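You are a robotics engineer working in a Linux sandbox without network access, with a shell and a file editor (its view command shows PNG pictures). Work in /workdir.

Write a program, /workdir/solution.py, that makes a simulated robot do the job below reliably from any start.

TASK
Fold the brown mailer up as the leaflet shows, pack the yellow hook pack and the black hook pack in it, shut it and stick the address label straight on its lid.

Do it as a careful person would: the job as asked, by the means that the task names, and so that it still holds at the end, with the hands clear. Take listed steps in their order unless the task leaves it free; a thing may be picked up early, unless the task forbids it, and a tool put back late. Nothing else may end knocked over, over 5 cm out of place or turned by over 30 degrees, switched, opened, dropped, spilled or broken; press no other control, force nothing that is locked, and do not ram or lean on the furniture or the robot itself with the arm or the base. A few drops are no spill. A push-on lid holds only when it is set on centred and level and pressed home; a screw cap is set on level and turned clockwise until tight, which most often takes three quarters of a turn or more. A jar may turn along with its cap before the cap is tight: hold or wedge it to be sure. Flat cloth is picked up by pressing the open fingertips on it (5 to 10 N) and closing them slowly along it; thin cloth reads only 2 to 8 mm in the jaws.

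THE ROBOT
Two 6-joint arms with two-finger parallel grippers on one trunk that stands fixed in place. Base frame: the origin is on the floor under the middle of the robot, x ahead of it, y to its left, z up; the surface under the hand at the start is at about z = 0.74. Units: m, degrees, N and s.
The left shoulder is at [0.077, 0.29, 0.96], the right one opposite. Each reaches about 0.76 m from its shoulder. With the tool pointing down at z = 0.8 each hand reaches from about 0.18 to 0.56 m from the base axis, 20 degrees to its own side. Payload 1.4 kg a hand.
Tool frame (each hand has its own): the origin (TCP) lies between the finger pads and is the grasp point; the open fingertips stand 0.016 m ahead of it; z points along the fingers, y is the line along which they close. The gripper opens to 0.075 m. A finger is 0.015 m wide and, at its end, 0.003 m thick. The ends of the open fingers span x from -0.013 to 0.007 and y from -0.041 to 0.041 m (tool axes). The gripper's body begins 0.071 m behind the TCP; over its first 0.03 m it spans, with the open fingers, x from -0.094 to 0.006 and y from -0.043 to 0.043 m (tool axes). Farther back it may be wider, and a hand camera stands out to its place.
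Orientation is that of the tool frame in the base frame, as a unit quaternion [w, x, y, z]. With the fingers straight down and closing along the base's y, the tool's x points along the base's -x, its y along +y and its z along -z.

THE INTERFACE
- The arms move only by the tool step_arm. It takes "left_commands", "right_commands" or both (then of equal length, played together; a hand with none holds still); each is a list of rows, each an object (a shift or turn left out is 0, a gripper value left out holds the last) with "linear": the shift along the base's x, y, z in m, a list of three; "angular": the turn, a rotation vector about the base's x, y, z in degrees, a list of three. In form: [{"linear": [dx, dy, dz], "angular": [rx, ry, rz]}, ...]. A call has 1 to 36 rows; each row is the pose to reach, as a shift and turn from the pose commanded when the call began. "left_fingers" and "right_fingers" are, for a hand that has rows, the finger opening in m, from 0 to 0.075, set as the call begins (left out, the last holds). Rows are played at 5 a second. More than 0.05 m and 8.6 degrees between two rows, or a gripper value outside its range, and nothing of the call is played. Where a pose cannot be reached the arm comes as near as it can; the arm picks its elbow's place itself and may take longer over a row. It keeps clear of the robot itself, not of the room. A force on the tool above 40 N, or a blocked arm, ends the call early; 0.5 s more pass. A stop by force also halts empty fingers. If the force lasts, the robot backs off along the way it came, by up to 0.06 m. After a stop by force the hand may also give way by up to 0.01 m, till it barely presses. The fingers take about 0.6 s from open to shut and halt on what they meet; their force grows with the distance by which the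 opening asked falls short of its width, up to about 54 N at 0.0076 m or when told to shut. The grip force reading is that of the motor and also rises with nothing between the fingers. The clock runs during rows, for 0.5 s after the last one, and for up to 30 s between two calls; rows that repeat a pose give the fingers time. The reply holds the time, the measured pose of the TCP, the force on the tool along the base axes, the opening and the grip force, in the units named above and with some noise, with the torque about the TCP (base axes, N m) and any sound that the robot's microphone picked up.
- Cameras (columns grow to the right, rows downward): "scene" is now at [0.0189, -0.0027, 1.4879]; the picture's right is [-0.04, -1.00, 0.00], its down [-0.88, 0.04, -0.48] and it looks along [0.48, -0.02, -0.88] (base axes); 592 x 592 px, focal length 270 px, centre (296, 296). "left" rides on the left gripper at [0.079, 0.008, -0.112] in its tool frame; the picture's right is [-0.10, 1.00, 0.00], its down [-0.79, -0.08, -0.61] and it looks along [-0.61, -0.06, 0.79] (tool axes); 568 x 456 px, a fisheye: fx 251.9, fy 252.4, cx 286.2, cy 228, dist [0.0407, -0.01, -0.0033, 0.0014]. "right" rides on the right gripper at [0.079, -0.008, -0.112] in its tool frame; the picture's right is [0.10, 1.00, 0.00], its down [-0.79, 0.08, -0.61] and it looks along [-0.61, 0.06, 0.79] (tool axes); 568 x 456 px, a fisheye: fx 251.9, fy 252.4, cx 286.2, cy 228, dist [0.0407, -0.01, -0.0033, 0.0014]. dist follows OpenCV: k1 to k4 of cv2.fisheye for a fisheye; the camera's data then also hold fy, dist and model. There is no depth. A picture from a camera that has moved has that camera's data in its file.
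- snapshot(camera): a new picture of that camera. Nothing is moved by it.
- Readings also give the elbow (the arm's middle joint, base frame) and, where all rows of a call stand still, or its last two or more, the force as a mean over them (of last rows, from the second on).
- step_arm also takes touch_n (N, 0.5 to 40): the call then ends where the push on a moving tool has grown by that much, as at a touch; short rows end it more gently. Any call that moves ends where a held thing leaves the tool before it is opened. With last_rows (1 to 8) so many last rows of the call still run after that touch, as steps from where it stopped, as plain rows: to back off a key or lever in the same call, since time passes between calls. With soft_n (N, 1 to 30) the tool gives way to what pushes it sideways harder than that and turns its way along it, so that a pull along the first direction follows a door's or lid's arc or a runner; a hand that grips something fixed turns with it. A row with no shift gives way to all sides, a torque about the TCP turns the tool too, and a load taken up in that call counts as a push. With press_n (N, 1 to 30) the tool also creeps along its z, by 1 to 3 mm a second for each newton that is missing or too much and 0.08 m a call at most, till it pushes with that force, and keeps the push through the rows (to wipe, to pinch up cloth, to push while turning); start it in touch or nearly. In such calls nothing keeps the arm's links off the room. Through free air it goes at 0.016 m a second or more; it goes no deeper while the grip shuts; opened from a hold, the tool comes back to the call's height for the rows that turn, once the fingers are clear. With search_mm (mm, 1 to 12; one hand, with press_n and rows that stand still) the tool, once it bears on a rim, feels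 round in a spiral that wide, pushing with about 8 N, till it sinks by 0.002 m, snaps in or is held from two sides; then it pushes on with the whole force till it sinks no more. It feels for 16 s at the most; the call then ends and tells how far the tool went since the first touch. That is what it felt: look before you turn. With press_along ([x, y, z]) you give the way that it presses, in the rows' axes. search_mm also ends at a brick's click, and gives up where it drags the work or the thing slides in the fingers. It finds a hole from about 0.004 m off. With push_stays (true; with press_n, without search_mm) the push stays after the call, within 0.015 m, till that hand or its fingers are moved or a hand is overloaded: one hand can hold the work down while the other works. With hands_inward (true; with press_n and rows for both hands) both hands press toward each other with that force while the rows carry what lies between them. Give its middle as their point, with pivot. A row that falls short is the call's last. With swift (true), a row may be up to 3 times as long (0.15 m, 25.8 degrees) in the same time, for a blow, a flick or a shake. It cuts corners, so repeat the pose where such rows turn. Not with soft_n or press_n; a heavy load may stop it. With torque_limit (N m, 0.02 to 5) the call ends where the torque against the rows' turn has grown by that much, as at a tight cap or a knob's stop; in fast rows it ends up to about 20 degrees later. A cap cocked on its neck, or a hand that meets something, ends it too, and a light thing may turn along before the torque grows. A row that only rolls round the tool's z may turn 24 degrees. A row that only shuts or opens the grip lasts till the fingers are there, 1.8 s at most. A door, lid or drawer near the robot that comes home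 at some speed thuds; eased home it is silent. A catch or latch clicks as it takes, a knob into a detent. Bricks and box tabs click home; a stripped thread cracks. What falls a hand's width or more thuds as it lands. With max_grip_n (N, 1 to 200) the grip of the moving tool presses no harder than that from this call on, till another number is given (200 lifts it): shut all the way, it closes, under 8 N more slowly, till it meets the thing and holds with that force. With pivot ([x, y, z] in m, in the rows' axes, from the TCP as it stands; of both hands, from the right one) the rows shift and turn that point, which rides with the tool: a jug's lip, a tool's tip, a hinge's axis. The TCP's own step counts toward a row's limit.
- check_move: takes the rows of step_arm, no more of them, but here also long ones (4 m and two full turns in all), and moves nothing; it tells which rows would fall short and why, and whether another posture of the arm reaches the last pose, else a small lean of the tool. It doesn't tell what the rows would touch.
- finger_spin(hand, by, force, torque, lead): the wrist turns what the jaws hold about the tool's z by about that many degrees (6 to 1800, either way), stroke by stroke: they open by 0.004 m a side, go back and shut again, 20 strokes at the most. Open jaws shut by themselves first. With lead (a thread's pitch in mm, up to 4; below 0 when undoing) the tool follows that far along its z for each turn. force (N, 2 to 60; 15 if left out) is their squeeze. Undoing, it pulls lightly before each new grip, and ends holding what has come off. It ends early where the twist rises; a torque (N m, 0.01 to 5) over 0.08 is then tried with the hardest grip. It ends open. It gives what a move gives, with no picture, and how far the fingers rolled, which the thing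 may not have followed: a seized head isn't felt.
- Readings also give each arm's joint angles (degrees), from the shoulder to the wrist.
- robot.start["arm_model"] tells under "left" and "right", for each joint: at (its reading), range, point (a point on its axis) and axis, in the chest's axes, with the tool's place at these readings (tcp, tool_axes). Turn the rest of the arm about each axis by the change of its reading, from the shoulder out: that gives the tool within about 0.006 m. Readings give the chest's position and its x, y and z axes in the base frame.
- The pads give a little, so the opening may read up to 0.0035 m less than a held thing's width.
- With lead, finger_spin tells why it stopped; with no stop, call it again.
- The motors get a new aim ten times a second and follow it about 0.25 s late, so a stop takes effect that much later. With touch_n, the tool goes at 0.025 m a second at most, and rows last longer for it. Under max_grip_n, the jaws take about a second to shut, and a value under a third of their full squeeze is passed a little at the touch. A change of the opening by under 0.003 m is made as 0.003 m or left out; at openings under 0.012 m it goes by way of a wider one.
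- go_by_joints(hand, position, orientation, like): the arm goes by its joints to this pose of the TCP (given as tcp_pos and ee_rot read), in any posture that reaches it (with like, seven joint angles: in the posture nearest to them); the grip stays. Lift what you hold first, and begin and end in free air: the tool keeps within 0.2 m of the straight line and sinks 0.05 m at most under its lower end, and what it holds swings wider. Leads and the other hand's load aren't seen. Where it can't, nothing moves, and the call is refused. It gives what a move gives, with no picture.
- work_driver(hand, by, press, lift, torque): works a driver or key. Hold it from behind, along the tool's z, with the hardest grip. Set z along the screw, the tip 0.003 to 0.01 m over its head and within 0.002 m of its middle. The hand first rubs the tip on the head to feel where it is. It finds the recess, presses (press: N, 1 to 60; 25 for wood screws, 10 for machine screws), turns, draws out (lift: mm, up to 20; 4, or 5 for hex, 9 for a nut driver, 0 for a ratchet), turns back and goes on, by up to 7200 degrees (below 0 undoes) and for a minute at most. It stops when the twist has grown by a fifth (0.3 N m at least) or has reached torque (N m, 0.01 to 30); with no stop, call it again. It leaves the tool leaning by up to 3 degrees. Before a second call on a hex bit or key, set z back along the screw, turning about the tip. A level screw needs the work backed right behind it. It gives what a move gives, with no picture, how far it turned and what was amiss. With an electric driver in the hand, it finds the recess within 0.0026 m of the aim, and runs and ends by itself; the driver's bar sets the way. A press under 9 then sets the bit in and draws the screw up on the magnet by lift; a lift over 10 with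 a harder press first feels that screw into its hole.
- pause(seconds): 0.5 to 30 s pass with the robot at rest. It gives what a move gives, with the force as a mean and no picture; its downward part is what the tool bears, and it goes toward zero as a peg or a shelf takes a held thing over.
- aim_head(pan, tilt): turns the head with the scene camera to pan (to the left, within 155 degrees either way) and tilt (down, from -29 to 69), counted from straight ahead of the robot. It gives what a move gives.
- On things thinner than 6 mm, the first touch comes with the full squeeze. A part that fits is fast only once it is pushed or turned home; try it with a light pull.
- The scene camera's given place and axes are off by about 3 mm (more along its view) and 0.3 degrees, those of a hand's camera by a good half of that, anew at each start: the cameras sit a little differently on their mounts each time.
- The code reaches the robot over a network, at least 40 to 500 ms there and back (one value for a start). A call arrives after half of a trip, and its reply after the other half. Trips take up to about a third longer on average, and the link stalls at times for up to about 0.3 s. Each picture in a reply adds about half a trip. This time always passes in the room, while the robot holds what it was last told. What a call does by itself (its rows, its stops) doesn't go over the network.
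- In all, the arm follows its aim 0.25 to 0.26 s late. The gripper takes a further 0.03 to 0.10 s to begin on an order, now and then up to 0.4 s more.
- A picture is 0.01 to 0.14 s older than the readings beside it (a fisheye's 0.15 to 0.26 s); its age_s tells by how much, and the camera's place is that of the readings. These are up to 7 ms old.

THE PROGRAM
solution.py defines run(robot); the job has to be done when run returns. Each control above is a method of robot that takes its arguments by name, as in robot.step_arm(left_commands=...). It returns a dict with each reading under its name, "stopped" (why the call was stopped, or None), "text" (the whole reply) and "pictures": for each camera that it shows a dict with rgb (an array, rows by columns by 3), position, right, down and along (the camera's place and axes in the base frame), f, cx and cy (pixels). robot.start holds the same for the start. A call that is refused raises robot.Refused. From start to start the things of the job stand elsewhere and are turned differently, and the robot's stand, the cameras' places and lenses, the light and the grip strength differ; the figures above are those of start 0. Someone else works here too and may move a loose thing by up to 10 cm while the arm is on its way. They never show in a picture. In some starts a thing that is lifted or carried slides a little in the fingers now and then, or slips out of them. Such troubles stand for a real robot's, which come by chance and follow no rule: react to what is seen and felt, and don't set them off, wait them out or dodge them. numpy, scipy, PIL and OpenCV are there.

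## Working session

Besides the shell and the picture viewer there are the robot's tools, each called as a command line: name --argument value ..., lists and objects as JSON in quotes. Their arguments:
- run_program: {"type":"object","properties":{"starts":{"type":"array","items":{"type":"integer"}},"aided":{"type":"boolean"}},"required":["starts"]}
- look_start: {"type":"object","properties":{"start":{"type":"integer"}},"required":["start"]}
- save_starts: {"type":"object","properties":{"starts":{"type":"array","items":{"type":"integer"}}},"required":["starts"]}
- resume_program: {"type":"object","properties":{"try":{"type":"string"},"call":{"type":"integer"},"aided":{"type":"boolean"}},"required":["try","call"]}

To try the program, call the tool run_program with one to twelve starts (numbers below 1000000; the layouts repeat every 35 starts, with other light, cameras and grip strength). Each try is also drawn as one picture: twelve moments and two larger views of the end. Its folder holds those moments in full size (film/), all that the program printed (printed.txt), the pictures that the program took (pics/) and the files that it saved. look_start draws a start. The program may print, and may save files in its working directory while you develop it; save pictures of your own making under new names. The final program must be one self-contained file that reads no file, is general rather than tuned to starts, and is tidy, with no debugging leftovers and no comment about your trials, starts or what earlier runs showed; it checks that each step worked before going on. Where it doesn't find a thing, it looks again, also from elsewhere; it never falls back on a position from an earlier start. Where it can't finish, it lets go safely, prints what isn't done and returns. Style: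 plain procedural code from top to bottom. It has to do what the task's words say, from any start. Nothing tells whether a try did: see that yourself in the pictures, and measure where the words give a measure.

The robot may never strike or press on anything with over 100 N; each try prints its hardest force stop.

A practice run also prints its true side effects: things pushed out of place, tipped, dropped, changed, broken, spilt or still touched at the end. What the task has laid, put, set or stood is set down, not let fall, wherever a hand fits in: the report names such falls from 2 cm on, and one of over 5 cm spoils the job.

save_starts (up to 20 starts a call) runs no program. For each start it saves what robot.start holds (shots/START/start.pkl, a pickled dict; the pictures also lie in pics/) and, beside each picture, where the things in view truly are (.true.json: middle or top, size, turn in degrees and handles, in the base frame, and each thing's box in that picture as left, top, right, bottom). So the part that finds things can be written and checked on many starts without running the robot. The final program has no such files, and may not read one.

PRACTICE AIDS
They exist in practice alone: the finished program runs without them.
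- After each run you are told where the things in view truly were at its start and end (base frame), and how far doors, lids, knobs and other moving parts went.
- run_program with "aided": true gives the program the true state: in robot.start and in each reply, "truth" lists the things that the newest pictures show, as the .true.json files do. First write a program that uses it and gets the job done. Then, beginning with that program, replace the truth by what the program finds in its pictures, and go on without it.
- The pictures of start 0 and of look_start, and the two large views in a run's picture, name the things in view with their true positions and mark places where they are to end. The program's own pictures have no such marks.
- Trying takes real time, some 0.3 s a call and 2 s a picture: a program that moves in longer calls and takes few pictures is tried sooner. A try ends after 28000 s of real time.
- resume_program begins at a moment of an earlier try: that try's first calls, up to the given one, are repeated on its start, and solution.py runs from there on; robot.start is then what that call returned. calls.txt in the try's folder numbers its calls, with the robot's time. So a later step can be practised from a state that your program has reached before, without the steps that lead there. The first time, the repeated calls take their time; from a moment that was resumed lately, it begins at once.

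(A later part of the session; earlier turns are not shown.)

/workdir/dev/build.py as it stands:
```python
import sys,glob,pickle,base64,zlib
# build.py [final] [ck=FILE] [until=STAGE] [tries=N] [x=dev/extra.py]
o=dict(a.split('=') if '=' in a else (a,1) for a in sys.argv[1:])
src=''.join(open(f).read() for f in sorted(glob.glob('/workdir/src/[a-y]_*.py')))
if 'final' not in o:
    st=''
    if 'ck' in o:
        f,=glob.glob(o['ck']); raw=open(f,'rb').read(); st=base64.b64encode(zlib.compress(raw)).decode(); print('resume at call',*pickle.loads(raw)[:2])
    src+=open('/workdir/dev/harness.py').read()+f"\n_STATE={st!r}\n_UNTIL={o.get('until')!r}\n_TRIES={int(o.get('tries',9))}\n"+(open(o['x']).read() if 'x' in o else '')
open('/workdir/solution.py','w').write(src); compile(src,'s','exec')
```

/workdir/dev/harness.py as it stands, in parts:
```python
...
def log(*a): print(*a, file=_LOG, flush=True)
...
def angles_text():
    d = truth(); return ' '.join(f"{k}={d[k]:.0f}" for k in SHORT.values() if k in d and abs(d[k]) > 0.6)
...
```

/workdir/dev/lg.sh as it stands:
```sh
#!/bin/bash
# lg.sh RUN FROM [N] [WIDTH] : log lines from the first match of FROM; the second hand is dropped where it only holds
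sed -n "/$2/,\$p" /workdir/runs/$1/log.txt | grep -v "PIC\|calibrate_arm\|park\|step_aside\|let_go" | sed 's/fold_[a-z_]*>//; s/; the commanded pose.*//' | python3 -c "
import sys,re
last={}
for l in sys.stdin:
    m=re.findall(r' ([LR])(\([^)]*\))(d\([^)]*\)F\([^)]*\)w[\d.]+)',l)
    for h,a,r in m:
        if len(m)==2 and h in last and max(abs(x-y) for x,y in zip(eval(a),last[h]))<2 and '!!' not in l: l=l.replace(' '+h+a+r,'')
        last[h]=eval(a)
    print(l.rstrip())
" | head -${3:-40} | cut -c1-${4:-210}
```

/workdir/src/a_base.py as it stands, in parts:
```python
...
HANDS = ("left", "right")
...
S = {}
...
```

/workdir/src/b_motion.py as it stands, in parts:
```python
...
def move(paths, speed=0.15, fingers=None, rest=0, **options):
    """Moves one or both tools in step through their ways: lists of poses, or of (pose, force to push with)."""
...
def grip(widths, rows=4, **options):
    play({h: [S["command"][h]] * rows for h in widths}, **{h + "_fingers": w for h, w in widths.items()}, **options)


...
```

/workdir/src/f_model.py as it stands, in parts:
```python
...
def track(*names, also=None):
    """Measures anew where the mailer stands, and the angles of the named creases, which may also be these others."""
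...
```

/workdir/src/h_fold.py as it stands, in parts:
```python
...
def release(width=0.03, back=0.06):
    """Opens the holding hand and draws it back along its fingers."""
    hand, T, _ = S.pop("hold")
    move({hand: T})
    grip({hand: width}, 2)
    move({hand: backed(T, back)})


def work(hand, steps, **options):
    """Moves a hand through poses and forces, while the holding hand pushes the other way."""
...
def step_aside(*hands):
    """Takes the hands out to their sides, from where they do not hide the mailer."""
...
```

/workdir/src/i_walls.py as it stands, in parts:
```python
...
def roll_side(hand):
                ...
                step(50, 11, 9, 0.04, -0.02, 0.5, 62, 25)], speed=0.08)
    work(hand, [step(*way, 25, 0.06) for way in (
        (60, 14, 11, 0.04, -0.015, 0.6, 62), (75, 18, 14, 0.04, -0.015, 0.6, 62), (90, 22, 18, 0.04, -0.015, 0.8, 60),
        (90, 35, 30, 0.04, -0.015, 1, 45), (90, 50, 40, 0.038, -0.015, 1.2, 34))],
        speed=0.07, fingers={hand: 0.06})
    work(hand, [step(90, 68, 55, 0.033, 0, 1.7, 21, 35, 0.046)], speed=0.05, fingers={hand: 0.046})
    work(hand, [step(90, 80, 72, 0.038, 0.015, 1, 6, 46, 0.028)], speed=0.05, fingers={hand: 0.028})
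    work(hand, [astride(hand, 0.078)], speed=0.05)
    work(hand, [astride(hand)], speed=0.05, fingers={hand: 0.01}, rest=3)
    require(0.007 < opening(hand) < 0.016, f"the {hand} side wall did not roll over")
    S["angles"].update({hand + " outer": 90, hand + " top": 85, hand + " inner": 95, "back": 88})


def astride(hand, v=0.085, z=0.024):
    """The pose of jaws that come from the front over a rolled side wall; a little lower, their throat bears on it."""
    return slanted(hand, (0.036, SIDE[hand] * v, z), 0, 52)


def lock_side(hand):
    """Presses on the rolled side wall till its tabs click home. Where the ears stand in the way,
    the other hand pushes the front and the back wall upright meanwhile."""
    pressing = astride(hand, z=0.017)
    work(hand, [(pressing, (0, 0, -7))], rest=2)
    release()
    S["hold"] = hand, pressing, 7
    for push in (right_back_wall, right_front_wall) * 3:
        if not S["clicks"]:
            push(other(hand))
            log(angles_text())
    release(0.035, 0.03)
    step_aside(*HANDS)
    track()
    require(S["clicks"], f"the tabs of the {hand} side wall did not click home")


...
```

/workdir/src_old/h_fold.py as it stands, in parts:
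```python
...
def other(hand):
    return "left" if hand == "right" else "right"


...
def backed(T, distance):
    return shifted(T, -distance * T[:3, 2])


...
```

View /workdir/dev/m.png

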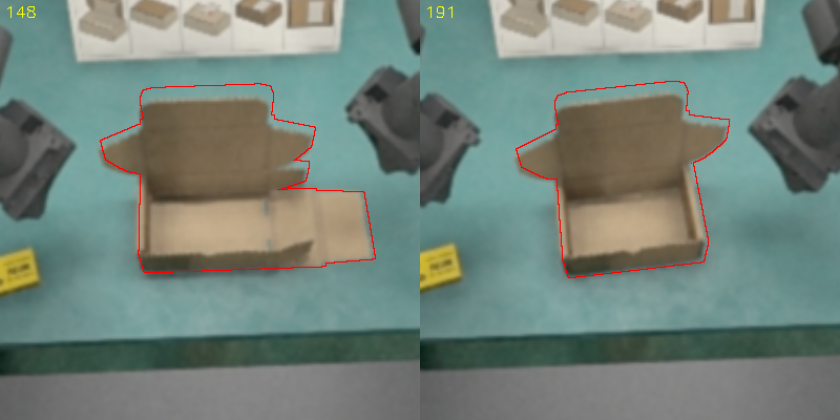

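```bash
cd /workdir; cat src/j_packs.py src/k_lid.py src/l_label.py src/g_things.py
```

```text
# ---------------------------------------------------------------- packing

PACK_GRASP = hand_pose((0.003, 0, 0.0065), ry(-41) @ (0, 0, -1), ry(-41) @ (-1, 0, 0))
PLACES = {"yellow": -0.032, "black": 0.032}


def seek(what, find, hand):
    """Looks for a thing with the scene camera and a hand's camera, from one lookout after the other."""
    for x, y in ((None, None), (0.29, 0.32), (0.42, 0.26), (0.25, 0.2)):
        park(*HANDS) if x is None else go(hand, pose(DOWN, (x, SIDE[hand] * y, 1)))
        for camera in ("scene", hand):
            found = find(without_arms(look(camera), S["reply"]) if camera == "scene" else look(camera))
            if found is not None:
                return found
    raise Failed(f"the {what} was not found")


def pack_grasp(hand, pack):
    """Of the two ways to take a pack by its long sides, the one that is easier to reach."""
    return max((pack @ pose(rz(a)) @ PACK_GRASP for a in (0, 180)), key=lambda T: min(ease(hand, T), ease(hand, raised(T, 0.09))))


def put_in_pack(colour):
    """Takes a pack by its long sides and sets it down in the mailer."""
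    hand, v = "left", PLACES[colour]
    pack = seek(colour + " pack", lambda picture: find_pack(colour, picture), hand)
    track("lid")
    take = pack_grasp(hand, pack)
    go(hand, raised(take, 0.09), 0.075)
    seen, agreement = fit_pack(look(hand), pack)
    require(agreement > 0.6 and distance(seen, pack) < 0.02, f"the {colour} pack is no longer where it was")
    take = seen @ inv(pack) @ take
    move({hand: [raised(take, 0.04), take]}, speed=0.08)
    grip({hand: 0}, 7, max_grip_n=10)
    require(0.042 < opening(hand) < 0.053, f"the {colour} pack was not caught")
    S["carried"] = take
    put = S["box"] @ pose(rx(9 * np.sign(v)), (0.002, v, CARD + 0.0035)) @ PACK_GRASP
    hop(hand, raised(put, 0.085), 0.1)
    settle(hand)
    require(opening(hand) > 0.04, f"the {colour} pack slipped out of the fingers")
    move({hand: [put, (put, (0, 0, -1.5))]}, speed=0.08, rest=1)
    move({hand: put}, fingers={hand: 0.055}, rest=3, max_grip_n=200)
    del S["carried"]
    move({hand: raised(put, 0.09)}, speed=0.12)


# ---------------------------------------------------------------- the lid

def on_flap(hand, angle, lid, lean):
    """The pose of jaws that hold the tuck flap from above, at these angles of flap and lid."""
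    point = apply(placings({"lid": lid, "flap": angle})["flap"], (0.2475, 0.02 * SIDE[hand], CARD / 2))
    return slanted(hand, point, lean, angle + lid + S["angles"]["back"] - 90, 90)


def fold_wing(hand):
    """Pushes a wing of the standing lid round with the front finger and shuts the jaws on wing and lid, while the
    other hand holds the lid by its flap. So sharp a fold springs back to about square."""
    holder, name, along, width = other(hand), hand + " wing", -SIDE[hand] * 0.18, 0.054
    lid = S["angles"]["lid"]
    S["lean"] = easiest(holder, lambda lean: [backed(on_flap(holder, 0, lid, lean), 0.05)], (35, 42, 49, 56, 63))
    held = on_flap(holder, 0, lid, S["lean"])
    pinch(holder, held, 0.06, 0.22, back=0.05)
    S["hold"] = holder, held, 2.5
    track()
    front = lambda a: slanted(hand, on_arc(name, a, 0.036, along, np.interp(a, (60, 100), (0.0045, 0.0015))), 60, 0, 90, -width / 2)
    hop(hand, backed(front(-25), 0.04), 0.13, width)
    work(hand, [front(-25)] + [(front(a), spring(name, a) / 0.036 * tangent(name, a)) for a in range(0, 136, 15)], speed=0.07)
    shut = slanted(hand, on_arc(name, 180, 0.032, along, 0.0015), 60, 0, 90)
    work(hand, [shut], fingers={hand: 0}, rest=10)
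    thickness = opening(hand)
    work(hand, [shut], fingers={hand: width}, rest=2)
    work(hand, [front(a) for a in (135, 115, 95, 80)] + [backed(front(80), 0.05)], speed=0.1)
    S["angles"][name] = 96
    step_aside(hand)
    require(0.004 < thickness < 0.012, f"the {hand} wing was not folded")


def fold_flap():
    """Bends the tuck flap forward with the hand that holds it, leaning the lid back to get further."""
    hand, _, force = S["hold"]
    lid = S["angles"]["lid"]
    way = [(on_flap(hand, flap, lid - 0.2 * flap, S["lean"]), (0, 0, -force)) for flap in (0, 20, 40, 60, 75, 90)]
    move({hand: way}, speed=0.08, rest=6)
    move({hand: [way[-2], way[-3], (on_flap(hand, 52, lid - 4, S["lean"]), (0, 0, -force))]}, speed=0.08)
    S["hold"] = hand, S["aim"][hand], 0
    release(0.04)
    S["angles"].update(flap=50, lid=lid - 4)


def shut_lid():
    """Pushes the flap in with the front finger and leads the lid down till the flap is behind the front wall;
    then presses the lid home with the rear finger."""
    hand = max(HANDS, key=lambda h: ease(h, slanted(h, (0.02, 0, 0.17), 25, -10, 90)))
    s = SIDE[hand]

    def on_tuck(lid, flap, pitch, lean=25):
        point = apply(placings({"lid": lid, "flap": flap})["flap"], (0.2635, 0.01 * s, -0.001))
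        return slanted(hand, point, lean, pitch, 90, -0.021)

    on_lid = lambda lid, pitch: slanted(hand, on_arc("lid", lid, 0.076, 0.01 * s, 0.0025), 25, pitch, 90, 0.021)
    hop(hand, on_tuck(0, 15, 0, 35), 0.25, 0.042)
    move({hand: [on_tuck(*way) for way in ((0, 40, 0, 35), (0, 60, 0, 35), (0, 80, 0, 30), (0, 95, -5), (0, 110, -10), (15, 112, -5),
                                           (30, 112, 5), (45, 112, 20), (55, 112, 30), (62, 112, 37), (68, 110, 42))]}, speed=0.05)
    move({hand: [on_lid(72, 30), on_lid(78, 12), on_lid(84, 0), on_lid(89, -8)]}, speed=0.05)
    move({hand: [(on_lid(90, -8), (0, 0, -6))]}, rest=3)
    gap = tool(hand)[2, 3] - on_lid(90, -8)[2, 3]
    move({hand: [on_lid(90, -8), raised(on_lid(90, -8), 0.08)]}, speed=0.08)
    S["angles"].update(lid=90, flap=90)
    step_aside(hand)
    track("lid")
    require(gap < 0.012 and S["angles"]["lid"] > 70, "the lid did not shut")


# ---------------------------------------------------------------- the label

LABEL_PLACE = pose(p=(0, -0.02, 0.063))


def on_label(hand, label, tilt, yaw, depth=0.013):
    """The pose of jaws that hold the label's free end by its faces, pointing down by tilt."""
    R = ry(tilt) @ rz(yaw)
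    return label @ hand_pose((depth - 0.0425, 0, 0), R @ (1, 0, 0), R @ (0, SIDE[hand], 0))


def laid(hand, slope, yaw):
    """The pose of the jaws when the label's far end lies in its place and the label rises from there at this slope."""
    free, a = 0.072, np.radians(slope)
    return on_label(hand, S["box"] @ shifted(LABEL_PLACE, (free * (1 - np.cos(a)), 0, free * np.sin(a))), 25 + 0.6 * max(0, 24 - slope), yaw)


def stick_label():
    """Peels the label off its feeder, lays it on the lid far end first, and dabs it down with the other hand."""
    hand, helper = "right", "left"
    label = seek("label", find_label, hand)
    track()
    tilt, yaw = max(((t, y) for t in (25, 35, 45) for y in range(-30, 31, 5)), key=lambda way: min(
        10, ease(hand, on_label(hand, label, *way)), ease(hand, raised(backed(on_label(hand, label, *way), 0.04), 0.06)),
        ease(hand, laid(hand, 8, way[1])), ease(hand, laid(hand, 31, way[1]))) - 0.05 * (way[0] + abs(way[1])))
    go(hand, raised(backed(on_label(hand, label, tilt, yaw), 0.03), 0.06), 0.024)
    seen, agreement = fit_label(look(hand), label, 2)
    require(agreement > 0.6 and distance(seen, label) < 0.02, "the label is no longer where it was")
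    take = on_label(hand, seen, tilt, yaw)
    move({hand: [backed(take, 0.035), take]}, speed=0.06)
    settle(hand)
    grip({hand: 0})
    move({hand: [shifted(take, seen[:3, :3] @ d) for d in ((-0.005, 0, 0.01), (-0.01, 0, 0.025), (-0.02, 0, 0.05), (-0.03, 0, 0.085))]}, speed=0.04)
    over = raised(laid(hand, 31, yaw), 0.015)
    hop(hand, over, 0.16)
    settle(hand)
    usual = shifted(S["box"] @ LABEL_PLACE, along_box((0.0425, 0, 0.015))) @ pose(ry(31)) @ pose(p=(-0.0425, 0, 0))
    moved = lambda x: nudged(S["box"], x) @ inv(S["box"])
    x, agreement = fit_solids([look("scene")], white_vote, usual[:3, 3], 0.09, lambda x: [apply(moved(x) @ usual, LABEL)], vec(4, 4, 3))
    require(agreement > 0.5, "the label is not in the fingers")
    lay = lambda slope: inv(moved(x)) @ laid(hand, slope, yaw)
    move({hand: raised(lay(31), 0.012)}, speed=0.03)
    settle(hand)
    move({hand: [lay(slope) for slope in (31, 24, 16, 8)]}, speed=0.03)
    dab = lambda u: slanted(helper, (u, LABEL_PLACE[1, 3], 0.065), 22, 0, 90)
    press = lambda u: move({helper: [raised(dab(u), 0.008), dab(u), (dab(u), (0, 0, -5))]}, speed=0.06, rest=2)
    lift = lambda u: move({helper: [dab(u), raised(dab(u), 0.008)]}, speed=0.06)
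    hop(helper, raised(dab(0.032), 0.015), 0.13, 0)
    press(0.032)
    lift(0.032)
    press(0.016)
    opened = raised(lay(8), 0.003)
    move({hand: opened}, fingers={hand: 0.012}, rest=2)
    move({hand: shifted(opened, along_box((-0.025, 0, 0.008)))}, speed=0.03)
    move({hand: shifted(opened, along_box((-0.025, SIDE[hand] * 0.14, 0.06)))})
    lift(0.016)
    for u in (0, -0.012, -0.024, -0.036):
        press(u)
        lift(u)
    step_aside(*HANDS)


# ---------------------------------------------------------------- the table, the packs and the label
# A pack's frame: origin on the table under its middle, x along it.
# The label's frame: origin in its middle, x along it toward the end that lies on the feeder.

def rectangle(length, width):
    return vec((1, 1), (1, -1), (-1, -1), (-1, 1)) * (length / 2, width / 2)


PACK = np.array([(x, y, z) for x, y in rectangle(0.072, 0.048) for z in (0, 0.018)])
LABEL = np.c_[rectangle(0.085, 0.06), np.zeros(4)]
FEEDER_TOP = 0.075


def find_table(picture):
    """Finds the table top's middle and turn, with x leading away from the robot, and half its depth and width."""
    cell, top = 0.005, S["table colour"]
    xs, ys = np.arange(-0.3, 1.5, cell), np.arange(-0.9, 1.3, cell)
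    rgb = plan_view(picture, on_table(0, 0, 0), xs, ys)
    mask = (np.abs(rgb / (rgb.sum(-1, keepdims=True) + 1) - top / top.sum()).max(-1) < 0.025) & (rgb.sum(-1) > 0.62 * top.sum())
    _, parts, stats, _ = cv2.connectedComponentsWithStats(cv2.morphologyEx(mask.astype(np.uint8), cv2.MORPH_OPEN, np.ones((7, 7))))
    cells = np.argwhere((parts > 0) & (stats[parts, 4] * cell ** 2 > 0.01))
    require(len(cells), "the table is not in sight")
    (i, j), size, yaw = cv2.minAreaRect(cells)
    x, y, yaw = xs[0] + i * cell, ys[0] + j * cell, yaw + 90 * (size[0] > size[1])
    S["table"] = on_table(x, y, yaw + 180 * (rz(yaw)[:2, 0] @ (x, y) < 0))
    S["table size"] = np.sort(size) * cell / 2


def is_dark(rgb):
    table = rgb[is_table(rgb) > 0.9]
    level = np.median(table.sum(-1)) if len(table) > 100 else 280
    return (1 - is_table(rgb)) * ramp(rgb.sum(-1) / level, 0.8, 0.6), level


def white_vote(rgb):
    """1 on white paper, also between the bars of its print, and -1 elsewhere."""
    white = (1 - is_table(rgb)) * ramp(np.abs(warmth(rgb)), 0.09, 0.05) * ramp(rgb.sum(-1) / is_dark(rgb)[1], 1.05, 1.55)
    return 2 * cv2.morphologyEx(white.astype(np.float32), cv2.MORPH_CLOSE, np.ones((5, 5))) - 1


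def yellow_vote(rgb):
    return 2 * cv2.morphologyEx(is_yellow(rgb).astype(np.float32), cv2.MORPH_CLOSE, np.ones((7, 7))) - 1


def black_vote(rgb):
    black = (1 - is_table(rgb)) * ramp(warmth(rgb), 0.07, 0.04)
    return 2 * cv2.morphologyEx(black.astype(np.float32), cv2.MORPH_OPEN, np.ones((4, 4))) - 1


def printed_vote(rgb):
    """As black_vote, but only near white print, of which the robot's dark parts have none."""
    dark, level = is_dark(rgb)
    near = lambda mask: cv2.dilate(mask.astype(np.float32), np.ones((19, 19)))
    vote = black_vote(rgb)
    return np.minimum(vote, 1.3 * near(np.maximum(vote, 0) * ramp(rgb.sum(-1) / level, 0.9, 1.2)) * near(dark) - 0.3)


def fit_pack(picture, rough):
    """A pack's pose near a rough one, and how well it agrees with the picture."""
    vote_of = lambda rgb: 1 - 2 * is_table(rgb)
    solids_of = lambda x: [apply(nudged(rough, x), PACK + np.sign(PACK) * (1, 1, 0) * x[3] / 1000)]
    x, agreement = fit_solids([picture], vote_of, rough[:3, 3], 0.09, solids_of, vec(6, 6, 10, 1))
    return nudged(rough, x), agreement


def find_pack(colour, picture):
    """The pose of a pack that lies free on the table, or None."""
    rough, seen = search_outline(picture, yellow_vote if colour == "yellow" else printed_vote,
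                                 rectangle(0.076, 0.052), 0.01, range(0, 180, 10), 0.003)
    pack, agreement = fit_pack(picture, rough)
    return pack if seen > 0.55 and agreement > 0.6 else None


def fit_label(picture, rough, free_height=0.01):
    """The label's pose near a rough one, and how well it agrees with the picture."""
    placed = lambda x: raised(nudged(rough, x), x[3] / 1000)
    x, agreement = fit_solids([picture], white_vote, rough[:3, 3], 0.09, lambda x: [apply(placed(x), LABEL)], vec(5, 5, 4, free_height))
    return placed(x), agreement


def find_label(picture):
    """The pose of the label on its feeder, or None."""
    rough, seen = search_outline(picture, white_vote, LABEL[:, :2], FEEDER_TOP, range(0, 180, 6), 0.003)
    label, agreement = fit_label(picture, raised(rough, FEEDER_TOP))
    dark = is_dark(plan_view(picture, label, np.linspace(-0.12, 0.12, 81), np.linspace(-0.1, 0.1, 67)))[0]
    if dark[:20, 18:49].mean() > dark[-20:, 18:49].mean():
        label = label @ pose(rz(180))
    return label if seen > 0.55 and agreement > 0.6 else None
```

```bash
cd /workdir; python3 - <<'E'
p='src/i_walls.py'; s=open(p).read()
s=s.replace('''    work(hand, [astride(hand)], speed=0.05, fingers={hand: 0.01}, rest=3)''','''    work(hand, [astride(hand)], speed=0.05, fingers={hand: 0.011}, rest=1)
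    grip({hand: 0}, 5, max_grip_n=6)''')
s=s.replace('''    work(hand, [(pressing, (0, 0, -7))], rest=2)
    release()''','''    work(hand, [(pressing, (0, 0, -7))], rest=2)
    release()''')
s=s.replace('''            push(other(hand))
            log(angles_text())
    release(0.035, 0.03)
    step_aside(*HANDS)
    track()
''','''            push(other(hand))
    release(0.035, 0.03)
    S["angles"].update(front=90, back=91)
    step_aside(*HANDS)
    track("lid")
''')
open(p,'w').write(s)
p='src/h_fold.py'; s=open(p).read()
s=s.replace('''    grip({hand: width}, 2)
    move({hand: backed(T, back)})''','''    grip({hand: width}, 2, max_grip_n=200)
    move({hand: backed(T, back)})''')
open(p,'w').write(s)
E
python3 dev/build.py ck='runs/077_start0/ck_*_fold_side_left.pkl' tries=1
```

```text
resume at call 110 fold_side_left
```

resume_program --try "077_start0" --call 110 --aided true

```text
start 0: the program ran to its end; ended at 455 s after 101 calls; force stops 0; side effects: none; picture: runs/079_start0/film.png
truly, at the start (base frame, m): brown mailer middle [0.391, 0.018, 0.741], turned -100.0 degrees; hook pack middle [0.32, 0.259, 0.749], turned -74.0 degrees; brown mailer inside top [0.395, 0.017, 0.743], turned -100.0 degrees; hook pack middle [0.467, 0.33, 0.749], turned 12.0 degrees; address label middle [0.5, -0.372, 0.815], turned -109.0 degrees; brown mailer right front ear middle [0.287, -0.075, 0.741], turned to -0.0 degrees (shut 90.0, open 0.0); brown mailer right outer wall middle [0.37, -0.099, 0.741], turned to -0.0 degrees (shut 90.0, open 0.0); brown mailer right wall top middle [0.364, -0.133, 0.741], turned to 0.0 degrees (shut 90.0, open 0.0); brown mailer right inner wall middle [0.358, -0.165, 0.741], turned to 0.0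 degrees (shut 90.0, open 0.0); brown mailer front wall middle [0.306, 0.033, 0.741], turned to 0.0 degrees (shut 90.0, open 0.0); brown mailer right back ear middle [0.456, -0.106, 0.741], turned to 0.0 degrees (shut 90.0, open 0.0); brown mailer left front ear middle [0.327, 0.141, 0.741], turned to -0.0 degrees (shut 90.0, open 0.0); brown mailer back wall middle [0.477, 0.002, 0.741], turned to -0.0 degrees (shut 90.0, open 0.0); brown mailer left outer wall middle [0.413, 0.135, 0.741], turned to -0.0 degrees (shut 90.0, open 0.0); brown mailer left wall top middle [0.419, 0.168, 0.741], turned to 0.0 degrees (shut 90.0, open 0.0); brown mailer left inner wall middle [0.425, 0.201, 0.741], turned to 0.0 degrees (shut 90.0, open 0.0)
truly, at the end (base frame, m): brown mailer middle [0.361, -0.122, 0.741], turned -87.0 degrees; hook pack middle [0.367, -0.152, 0.752], turned 2.0 degrees; brown mailer inside top [0.365, -0.122, 0.743], turned -87.0 degrees; hook pack middle [0.385, 0.033, 0.749], turned 3.0 degrees; address label middle [0.5, -0.372, 0.815], turned -109.0 degrees; brown mailer left lid wing middle [0.409, -0.02, 0.858], turned to 11.5 degrees (shut 90.0, open 0.0); brown mailer left wall top middle [0.357, -0.037, 0.803], turned to 79.4 degrees (shut 90.0, open 0.0); brown mailer tuck flap middle [0.418, -0.119, 0.939], turned to 1.2 degrees (shut 90.0, open 0.0); brown mailer left outer wall middle [0.357, -0.033, 0.772], turned to 89.6 degrees (shut 90.0, open 0.0); brown mailer lid middle [0.418, -0.119, 0.857], turned to 0.1 degrees (shut 90.0, open 0.0); brown mailer back wall middle [0.418, -0.119, 0.772], turned to 89.6 degrees (shut 90.0, open 0.0); brown mailer front wall middle [0.305, -0.124, 0.772], turned to 89.7 degrees (shut 90.0,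 open 0.0); brown mailer right lid wing middle [0.424, -0.218, 0.858], turned to -1.1 degrees (shut 90.0, open 0.0); brown mailer right wall top middle [0.365, -0.207, 0.803], turned to 85.8 degrees (shut 90.0, open 0.0); brown mailer right inner wall middle [0.365, -0.203, 0.773], turned to 93.5 degrees (shut 90.0, open 0.0); leaflet middle [0.781, -0.015, 0.873], turned -90.0 degrees
truly, parts that move: brown mailer right front ear turns from 90 (shut) to 0 (open) degrees: -0 at the start, -0 to 156.3 on the way, 89.5 at the end; brown mailer right outer wall turns from 90 (shut) to 0 (open) degrees: -0 at the start, -0.4 to 90.4 on the way, 89.6 at the end; brown mailer right wall top turns from 90 (shut) to 0 (open) degrees: 0 at the start, -0.1 to 98.8 on the way, 85.8 at the end; brown mailer right inner wall turns from 90 (shut) to 0 (open) degrees: 0 at the start, 0 to 98.6 on the way, 93.5 at the end; brown mailer front wall turns from 90 (shut) to 0 (open) degrees: 0 at the start, 0 to 90.4 on the way, 89.7 at the end; brown mailer right back ear turns from 90 (shut) to 0 (open) degrees: 0 at the start, -10.9 to 167.2 on the way, 89.5 at the end; brown mailer left front ear turns from 90 (shut) to 0 (open) degrees: -0 at the start, -0 to 154.6 on the way, 89.5 at the end; brown mailer back wall turns from 90 (shut) to 0 (open) degrees: -0 at the start, -0 to 92.5 on the way, 89.6 at the end
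[210] fold_left_wing F=90 B=90 T=1 lfe=90 lo=90 lt=79 li=100 rt=86 lw=12 rw=-1
Failed('the right hand did not catch the card')
calls 211 t=455 F=90 B=90 T=1 lfe=90 lo=90 lt=79 li=100 rt=86 ri=94 rw=-1
```

```bash
cd /workdir; dev/lg.sh 079_start0 "^136 " 14 200; echo; dev/lg.sh 079_start0 "^171 " 50 200
```

```text
136 roll_side L(36,85,24)d(-5,3,-2)F(-0,-1,1)w8.7 R(-60,-40,34)d(9,2,7)F(0,0,2)w2.6 | li=106 box+3,-4,-0 !! stopped in row 2 (left hand): the held thing left the tool
137 roll_side |  box+3,-4,-0
138 roll_side>grip L(36,85,24)d(-4,4,-2)F(-2,0,1)w9.3 |  box+3,-4,-0
===== lock_side_left t=316 F=89 B=83 lfe=90 rfe=20 lbe=90 lo=90 lt=75 li=106 rt=1 lw=13
139 lock_side L(36,85,17)d(-4,-3,5)F(-6,2,18)w9.3 | lt=77 li=104 box+3,-4,-0
140 lock_side>release R(-60,-40,34)d(6,-1,2)F(-1,-2,5)w2.6 | B=83 box+3,-4,-0
141 release>grip R(-60,-40,34)d(4,-1,1)F(2,0,1)w30.4 | F=83 lt=79 li=101 box+3,-4,-0
142 lock_side>release R(-58,-74,83)d(-0,-1,-3)F(-1,1,-4)w30.4 |  box+3,-4,-0 !! heard: click, click
143 lock_side>release L(36,85,17)d(-1,0,4)F(-6,4,10)w9.3 | F=86 B=88 box+8,-7,-1 t1
144 release>grip L(36,85,17)d(-0,-1,5)F(-2,2,6)w35.4 |  box+6,-3,-1
145 lock_side>release L(12,85,35)d(1,0,0)F(3,-2,-3)w35.4 |  box+6,-3,-1
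   track 0.94 box-2,-3,+0 lid -2/-999 at [383.4  -2.6] 2
===== fold_side_right t=328 lfe=90 rfe=20 rbe=-11 lo=90 lt=80 li=99 rt=1 lw=13 rw=-1
148 pinch>hop L(-59,71,74)d(0,1,0)F(-1,0,2)w40.3 |  box-2,-3,+0

171 roll_side L(-54,41,34)d(1,-1,2)F(-1,-0,10)w2.3 R(36,-85,24)d(-4,-1,-3)F(0,0,-2)w11.3 |  box+3,-2,-0
172 roll_side>grip R(36,-85,24)d(-4,-1,-3)F(0,0,-1)w9.3 |  box+3,-2,-0
===== lock_side_right t=381 F=90 lfe=90 rfe=90 lbe=90 rbe=90 lo=90 lt=80 li=100 ro=90 rt=82 ri=99
173 lock_side R(36,-85,17)d(-1,2,6)F(-5,-3,18)w9.3 | rt=84 box+3,-2,-0
174 lock_side>release L(-54,41,34)d(2,3,-1)F(-1,4,4)w2.3 | ri=96 box+3,-2,-0
175 release>grip L(-54,41,34)d(-2,3,-3)F(-0,1,1)w30.4 |  box+3,-2,-0
176 lock_side>release L(-52,75,83)d(-5,3,-4)F(-0,-1,-3)w30.4 |  box+3,-2,-0
177 lock_side>release R(36,-85,17)d(-2,1,3)F(-2,-1,6)w9.3 |  box+5,+0,-0 t1
178 release>grip R(36,-85,17)d(-0,2,3)F(-2,-0,5)w35.4 | ri=94 box+5,+0,+1
179 lock_side>release R(12,-85,35)d(0,1,-1)F(2,1,-3)w35.4 |  box+5,+0,+1
   track 0.96 box-4,-3,-0 lid 0/-999 at [390.5   3.4] 3
===== put_in_pack_yellow t=393 lfe=90 rfe=90 rbe=90 lo=90 lt=80 li=100 ro=90 rt=86 ri=94 lw=13 rw=-1
   track 0.96 box-4,-4,-0 lid 0/-999 at [390.5   3.9] 3
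185 put_in_pack>go L(-54,261,97)d(-3,-1,-7)F(-3,-1,0)w74.5 |  box-4,-4,-0
187 put_in_pack L(-57,258,7)d(-6,1,-3)F(-0,1,3)w74.5 |  box-4,-4,-0
188 put_in_pack>grip L(-57,258,7)d(-7,1,-3)F(0,-0,2)w47.0 |  box-4,-4,-0
189 put_in_pack>hop L(5,-31,98)d(-7,1,-6)F(-1,2,1)w47.0 |  box-4,-4,-0
190 put_in_pack>settle L(5,-31,98)d(-5,4,-8)F(-0,3,0)w47.0 |  box-4,-4,-0
191 put_in_pack>settle L(5,-31,98)d(-5,3,-8)F(-0,2,0)w47.0 |  box-4,-4,-0
192 put_in_pack L(5,-31,13)d(-5,-1,1)F(1,-1,4)w47.0 |  box-9,-3,-0 t1
193 put_in_pack L(5,-31,13)d(-4,0,0)F(1,-1,3)w54.8 |  box-10,-3,+1
194 put_in_pack L(5,-31,103)d(-4,1,-6)F(2,-3,-3)w54.8 |  box-10,-3,+1
===== put_in_pack_black t=421 F=90 B=90 T=1 rfe=90 rbe=90 lt=80 ro=90 rt=86 ri=94 rw=-1
   track 0.96 box-4,-4,+0 lid -0/-999 at [384.5   4.6] 4
198 put_in_pack>go L(109,325,97)d(-5,-1,-6)F(-4,1,2)w74.8 |  box-4,-4,+0
200 put_in_pack L(106,325,7)d(-6,-0,-4)F(-0,1,3)w74.8 |  box-4,-4,+0
201 put_in_pack>grip L(106,325,7)d(-6,-0,-5)F(0,-1,3)w47.0 |  box-4,-4,+0
202 put_in_pack>hop L(5,31,98)d(-8,5,-7)F(-1,1,1)w47.0 |  box-34,-115,-2
203 put_in_pack>settle L(5,31,98)d(-6,5,-7)F(-0,2,0)w47.0 |  box-34,-115,-2
204 put_in_pack>settle L(5,31,98)d(-5,4,-6)F(-1,2,-0)w47.0 |  box-34,-115,-2
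205 put_in_pack L(5,31,13)d(-5,1,-3)F(-0,-0,4)w47.0 |  box-32,-122,-2
206 put_in_pack L(5,31,13)d(-5,1,-4)F(1,-1,2)w55.1 |  box-32,-125,-1
207 put_in_pack L(5,31,103)d(-5,5,-4)F(1,0,-4)w55.1 |  box-32,-125,-1
===== fold_left_wing t=447 F=90 B=90 T=1 lfe=90 lo=90 lt=79 li=100 rt=86 ri=94 lw=12
208 pinch>hop R(53,-49,233)d(-1,-1,-1)F(-7,-2,-3)w60.3 |  box-32,-125,-1
209 pinch R(54,-20,192)d(1,-2,-0)F(-6,-3,-1)w60.3 |  box-32,-125,-1
210 pinch>grip R(54,-20,192)d(0,-2,-2)F(-3,-2,-1)w0.0 |  box-32,-125,-1
FAILED Failed('the right hand did not catch the card') F=90 B=90 T=1 lfe=90 lo=90 lt=79 li=100 rt=86 lw=12 rw=-1
===== end t=455 cpu=3 F=90 B=90 T=1 lfe=90 lo=90 lt=79 li=100 rt=86 ri=94 rw=-1
```

```bash
cd /workdir; cat src/e_setup.py; sed -n 125,181p src/c_camera.py
```

```text
# ---------------------------------------------------------------- getting ready

def ease(hand, T):
    """How far a pose keeps from the joints' limits, and the arm from the base plate, from the things on the table and
    from the table's left end, where a wall may stand; in degrees, or steps of 2 mm. Below 0 it is not to be had."""
    margin = motor_joints(hand, T)[1]
    centres, radii = arm_balls(hand, joints_for(hand, T)[0])
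    plate = np.maximum(centres[10:, 0] - PLATE[0], centres[10:, 2] - PLATE[1]) - 0.8 * radii[10:]
    x, y, _ = apply(inv(S["table"]), centres[5:]).T
    wall = np.maximum(S["table size"][1] - 0.1 - y, np.minimum(x + S["table size"][0] - 0.06, S["table size"][1] - y)) - radii[5:]
    offsets = centres[10:-2, None] - S["obstacles"]
    offsets[..., 2] = offsets[..., 2].clip(0)
    things = np.linalg.norm(offsets, axis=2).min(1, initial=1) - radii[10:-2]
    return min(margin, 500 * min(plate.min(), wall.min(), things.min()) + 3)


def on_table_by(points):
    """How far the points all keep inside the table's edges."""
    return np.min(S["table size"] - np.abs(apply(inv(S["table"]), points)[..., :2]))


SIGHT_POSTURES = ((0, 0.04, 0.13, 0, 0, 0), (-0.08, 0.1, 0.08, -30, -25, 0), (-0.04, -0.05, 0.07, 70, 0, -25), (0.08, 0, 0.07, 90, -10, 20),
                  (0.1, 0.06, 0.08, 0, -30, 20), (0.06, 0.1, 0.07, -80, -10, -20), (-0.06, 0.06, 0.06, -60, 10, 20), (0, 0.06, 0.1, 20, 10, -15))


def calibrate_arm(hand, count):
    """Sights the flat blank with a hand's camera from one posture after the other, till it has so many sights."""
    s, blank, sights = SIDE[hand], S["box"], S["sights"][hand]
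    reach = blank[:3, 3] - (0.06, 0.3 * s, TABLE)
    centre = blank[:3, 3] - unit(reach) * max(0, np.linalg.norm(reach) - 0.46)
    toward = np.degrees(np.arctan2(reach[1], reach[0]))
    for dx, dy, height, yaw, pitch, lean in np.roll(SIGHT_POSTURES, -len(sights), 0):
        R = rz(toward) @ ry(pitch) @ rx(s * lean) @ rz(s * yaw) @ DOWN
        T = pose(R, centre + vec(dx, s * dy, height))
        if len(sights) < count and ease(hand, T) > 3:
            move({hand: swing(hand, S["aim"][hand], T)}, speed=0.2, rest=1)
            if not sights:
                balance_hand_camera(hand)
            sight_blank(hand, blank)
    require(len(sights) > count / 2, f"the {hand} hand's camera did not find the blank")


DRAG_SPOTS = np.c_[vec((0, 125), (88, 110), (170, 0), (88, -110), (0, -125), (-88, -110), (-90, 0), (-88, 110)) / 1000, [CARD] * 8]


def drag(goal):
    """Presses a fingertip of each hand on the blank, far apart, and slides it toward the goal pose, turning it by
    50 degrees at most. Where both hands do not reach it, the nearer one draws it closer."""
    start, twist = S["box"], yaw_of(inv(S["box"]) @ goal)
    goal = goal @ pose(rz(np.clip(twist, -50, 50) - twist))
    heading = rz(np.degrees(np.arctan2(start[1, 3], start[0, 3])))
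    ends = lambda poses: [raised(T, height) for T in (poses[0], poses[-1]) for height in (0, 0.07)]

    def way(hand, spot):
        tips = [apply(between(start, goal, f), spot) for f in np.linspace(0, 1, 7)]
        ways = [[pose(R, tip - R @ TIP) for tip in tips] for R in (
            heading @ ry(-pitch) @ rx(-SIDE[hand] * lean) @ DOWN for lean, pitch in ((20, 10), (20, -10), (30, 25), (45, 35), (15, 40)))]
        return easiest(hand, ends, ways)

    def merit(ways):
        tips = np.array([[apply(T, TIP) for T in poses] for poses in ways.values()])
        apart = ((tips[0] - tips[-1]) @ heading)[:, 1].min()
        return min(8, 500 * on_table_by(tips) - 4, 200 * apart - 20, *(ease(h, T) for h in ways for T in ends(ways[h]))) + 10 * apart

    ways = max(({"left": way("left", a), "right": way("right", b)} for a, b in zip(DRAG_SPOTS, np.roll(DRAG_SPOTS, 4, 0))), key=merit)
    if merit(ways) < 0:
        nearer = "left" if start[1, 3] > 0 else "right"
        ways = {nearer: way(nearer, (0, 0, CARD))}
    for hand in ways:
        if len(S["sights"][hand]) < 3:
            calibrate_arm(hand, 3)
            park(hand)
    paths, down = {}, vec(0, 0, -7)
    for hand, poses in ways.items():
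        hop(hand, raised(poses[0], 0.025), 0.07, 0)
        pulls = [down + 4 * (B - A)[:3, 3] / (distance(A, B) + 0.0003) for A, B in zip(poses, poses[1:])]
        paths[hand] = [poses[0], (poses[0], down), *zip(poses[1:], pulls), (poses[-1], down), poses[-1], raised(poses[-1], 0.07)]
    move(paths, speed=0.08)
    park(*ways)


def locate_blank():
    """Finds the flat blank, with the hands parked; gives the picture."""
    picture = without_arms(look("scene"), S["reply"])
    blank = find_blank(picture)
    require(blank is not None, "the flat mailer was not found")
    S["box"] = blank
    return picture


def find_obstacles(picture):
    """Notes points on top of all that stands or lies on the table, but for the blank."""
    xs, ys = [np.arange(0.03 - size, size - 0.03, 0.005) for size in S["table size"]]
    rgb = plan_view(picture, S["table"], xs, ys)
    free = (is_table(rgb) > 0.9) & (rgb.sum(-1) > 0.5 * S["table colour"].sum())
    taken = cv2.morphologyEx((~free * is_seen(rgb)).astype(np.uint8), cv2.MORPH_OPEN, np.ones((3, 3)))
    i, j = np.nonzero(taken[::2, ::2])
    points = apply(S["table"], np.c_[xs[2 * i], ys[2 * j], 0 * i + FEEDER_TOP + 0.005])
    for pack in (find_pack(colour, picture) for colour in PLACES):
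        if pack is not None:
            points[np.linalg.norm((points - pack[:3, 3])[:, :2], axis=1) < 0.07, 2] = TABLE + PACK[:, 2].max()
    S["obstacles"] = points[depths(OUTLINE, apply(inv(S["box"]), points)) < -0.012]


def depths(polygon, points):
    """How far the points lie inside a polygon."""
    polygon = polygon.astype(np.float32)
    return np.array([cv2.pointPolygonTest(polygon, (x, y), True) for x, y, _ in points.tolist()])


def survey():
    """Finds the blank, the table and what stands on it."""
    S.update({"angles": dict.fromkeys(PANELS, 0.0), "table": on_table(0.5, 0.15, 0), "table size": vec(0.4, 0.65)})
    park(*HANDS)
    balance_scene_camera()
    picture = locate_blank()
    calibrate_head(picture, S["box"])
    S["table colour"] = table_colour(picture)
    find_table(picture)
    park(*HANDS)
    picture = locate_blank()
    find_table(picture)
    find_obstacles(picture)


# The room that the blank and the fingers need, and the hands' most awkward poses (hand, fingertips in mm, lean, pitch
# and roll) while the front wall is lifted by its right ear, and from then on.
ROOM = vec((-135, 165), (-65, 240), (65, 240), (230, 145), (292, 80), (292, -80), (230, -145), (65, -240), (-65, -240), (-135, -165)) / 1000
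FEET = vec((-0.055, 0.09, 0), (-0.055, -0.09, 0), (-0.04, -0.135, 0))
LIFTING_POSES = [("right", (-90, -97, 26), 42, 0, 0), ("right", (-70, -102, 38), 42, -40, 0), ("left", (-15, 20, -20), 30, -8, 0),
                 ("left", (48, 40, 28), 40, 0, 0)]
TAKING_POSES = [("right", (-70, -30, 31), 30, 24, 90)]
FOLDING_POSES = [("right", (-70, -42, 31), 35, 24, 90), ("left", (-30, 235, 7), 35, 18, 0), ("right", (-30, -235, 7), 35, 27, 0),
                 ("right", (82, -154, 32), 38, 22, 0), ("left", (2, 85, 42), 0, 52, 0), ("right", (106, -142, 145), 60, 0, 90),
                 ("right", (48, -10, 160), 25, -10, 90), ("left", (155, 88, 50), 64, 20, -20)]


def choose_place(poses, feet):
    """The mailer's pose at which the hands reach these poses most easily, while the room around it is free and its feet
    are on the table; also how bad that pose still is."""
    poses = [(hand, inv(S["box"]) @ slanted(hand, vec(*tip) / 1000, *slant)) for hand, tip, *slant in poses]

    def badness(x):
        box = on_table(x[0] / 100, x[1] / 100, 2 * x[2])
        shortfalls = np.array([ease(hand, box @ T) for hand, T in poses])
        intrusion = depths(ROOM, apply(inv(box), S["obstacles"])).clip(0)
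        return (np.sum(np.exp(np.minimum(-shortfalls / 5, 1)) + (-shortfalls).clip(5) - 5) + (intrusion.max(initial=0) / 0.012) ** 2
                + np.sum((intrusion / 0.04) ** 2) + (min(0, on_table_by(apply(box, feet))) / 0.003) ** 2 + (x[2] / 25) ** 2)

    fits = [minimize(badness, x, method="Nelder-Mead", options=dict(initial_simplex=x + 2 * np.eye(4, 3), xatol=0.2, fatol=0.02))
            for x in (vec(37, 1, 2), vec(37, 12, 6))]
    best = min(fits, key=lambda fit: fit.fun)
    return on_table(best.x[0] / 100, best.x[1] / 100, 2 * best.x[2]), best.fun


def lifting_place(hand):
    """The place at which a hand best lifts the front wall by the ear on its side."""
    poses = LIFTING_POSES if hand == "right" else [(other(h), (u, -v, z), *slant) for h, (u, v, z), *slant in LIFTING_POSES]
    return choose_place(poses + TAKING_POSES, np.vstack([FEET, (-0.095, SIDE[hand] * 0.15, 0)]))


def make_ready():
    """Slides the blank to where the arms can work on it, and calibrates them on it there."""
    places = {hand: lifting_place(hand) for hand in HANDS}
    S["ear hand"] = min(HANDS, key=lambda hand: places[hand][1] + 0.05 * SIDE[hand])
    goal = places[S["ear hand"]][0]
    for drags_left in range(6, -1, -1):
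        if distance(S["box"], goal) < 0.012 and angle_between(S["box"], goal) < 5:
            break
        require(drags_left, "the blank could not be slid to its place")
        drag(goal)
        locate_blank()
    for hand in HANDS:
        calibrate_arm(hand, 8)
        park(hand)
    before = S["box"]
    locate_blank()
    if distance(before, S["box"]) > 0.004 or angle_between(before, S["box"]) > 1.5:
        S.update(sights={h: [] for h in HANDS}, error={h: np.zeros(20) for h in HANDS})
        raise Failed("the blank has been moved")
        cv2.fillPoly(shape, [np.round(corners * 16).astype(np.int32)], 1, shift=4)
        rim = cv2.dilate(shape, np.ones((9, 9), np.uint8)) - shape
        weights = (shape / shape.sum() - rim / rim.sum()).astype(np.float32) / 2
        _, score, _, (j, i) = cv2.minMaxLoc(cv2.matchTemplate(vote, weights, cv2.TM_CCORR))
        if score > best:
            best, best_pose = score, S["table"] @ pose(rz(yaw), (xs[i], ys[j], 0))
    return best_pose, best


def gaze(picture, centre, radius, size=400):
    """The part of a picture around a point, as a pinhole camera sees it, and the function that projects into it."""
    eye = picture["pose"][:3, 3]
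    frame = pose(facing(centre - eye, picture["pose"][:3, 0]), eye)
    f = size / 2 * max(0.7, np.linalg.norm(centre - eye) / radius)
    steps = (np.arange(size) - size / 2) / f
    rays = np.stack(np.broadcast_arrays(steps[None, :], steps[:, None], 1.0), -1)

    def pixels(points):
        c = (points - eye) @ frame[:3, :3]
        return c[:, :2] / np.maximum(c[:, 2:], 0.01) * f + size / 2

    return sample(picture["colour"], project(picture, apply(frame, rays))), pixels


def silhouette(solids, pixels, shape):
    mask = np.zeros(shape, np.uint8)
    for corners in solids:
        cv2.fillConvexPoly(mask, cv2.convexHull(np.round(pixels(corners) * 16).astype(np.int32)), 1, shift=4)
    return mask


def fit_solids(pictures, vote_of, centre, radius, solids_of, spread, starts=(0,)):
    """Finds the numbers x, each about within its spread of one of the starts, at which the convex solids solids_of(x)
    cover most votes. Also gives how well they then agree with the pictures, from -1 to 1."""
    views = [((vote_of(rgb) * is_seen(rgb)).astype(np.float32), pixels) for rgb, pixels in (gaze(p, centre, radius) for p in pictures)]

    def loss(y, start):
        solids, total = solids_of(start + y * spread), 4 * y @ y
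        for vote, pixels in views:
            mask = silhouette(solids, pixels, vote.shape)
            total -= cv2.mean(vote, mask)[0] * cv2.countNonZero(mask)
        return total

    def fit(start):
        y = np.zeros(len(spread))
        for step in (1, -0.6, 0.25):
            y = minimize(loss, y, (start,), "Nelder-Mead", options=dict(
                initial_simplex=y + step * np.vstack([0 * y, np.eye(len(y))]), xatol=0.02, fatol=3, maxfev=60 * len(y))).x
        return loss(y, start), start + y * spread

    x, agreement = min(map(fit, starts), key=lambda found: found[0])[1], []
    for vote, pixels in views:
        mask = silhouette(solids_of(x), pixels, vote.shape)
        inner, outer = cv2.erode(mask, np.ones((15, 15))), cv2.dilate(mask, np.ones((15, 15)))
        clear = np.where(np.abs(vote) > 0.5, np.sign(vote), 0) * (outer - inner) * (2.0 * mask - 1)
        agreement.append(clear.sum() / (np.abs(clear).sum() + 50))
    return x, np.mean(agreement)
```

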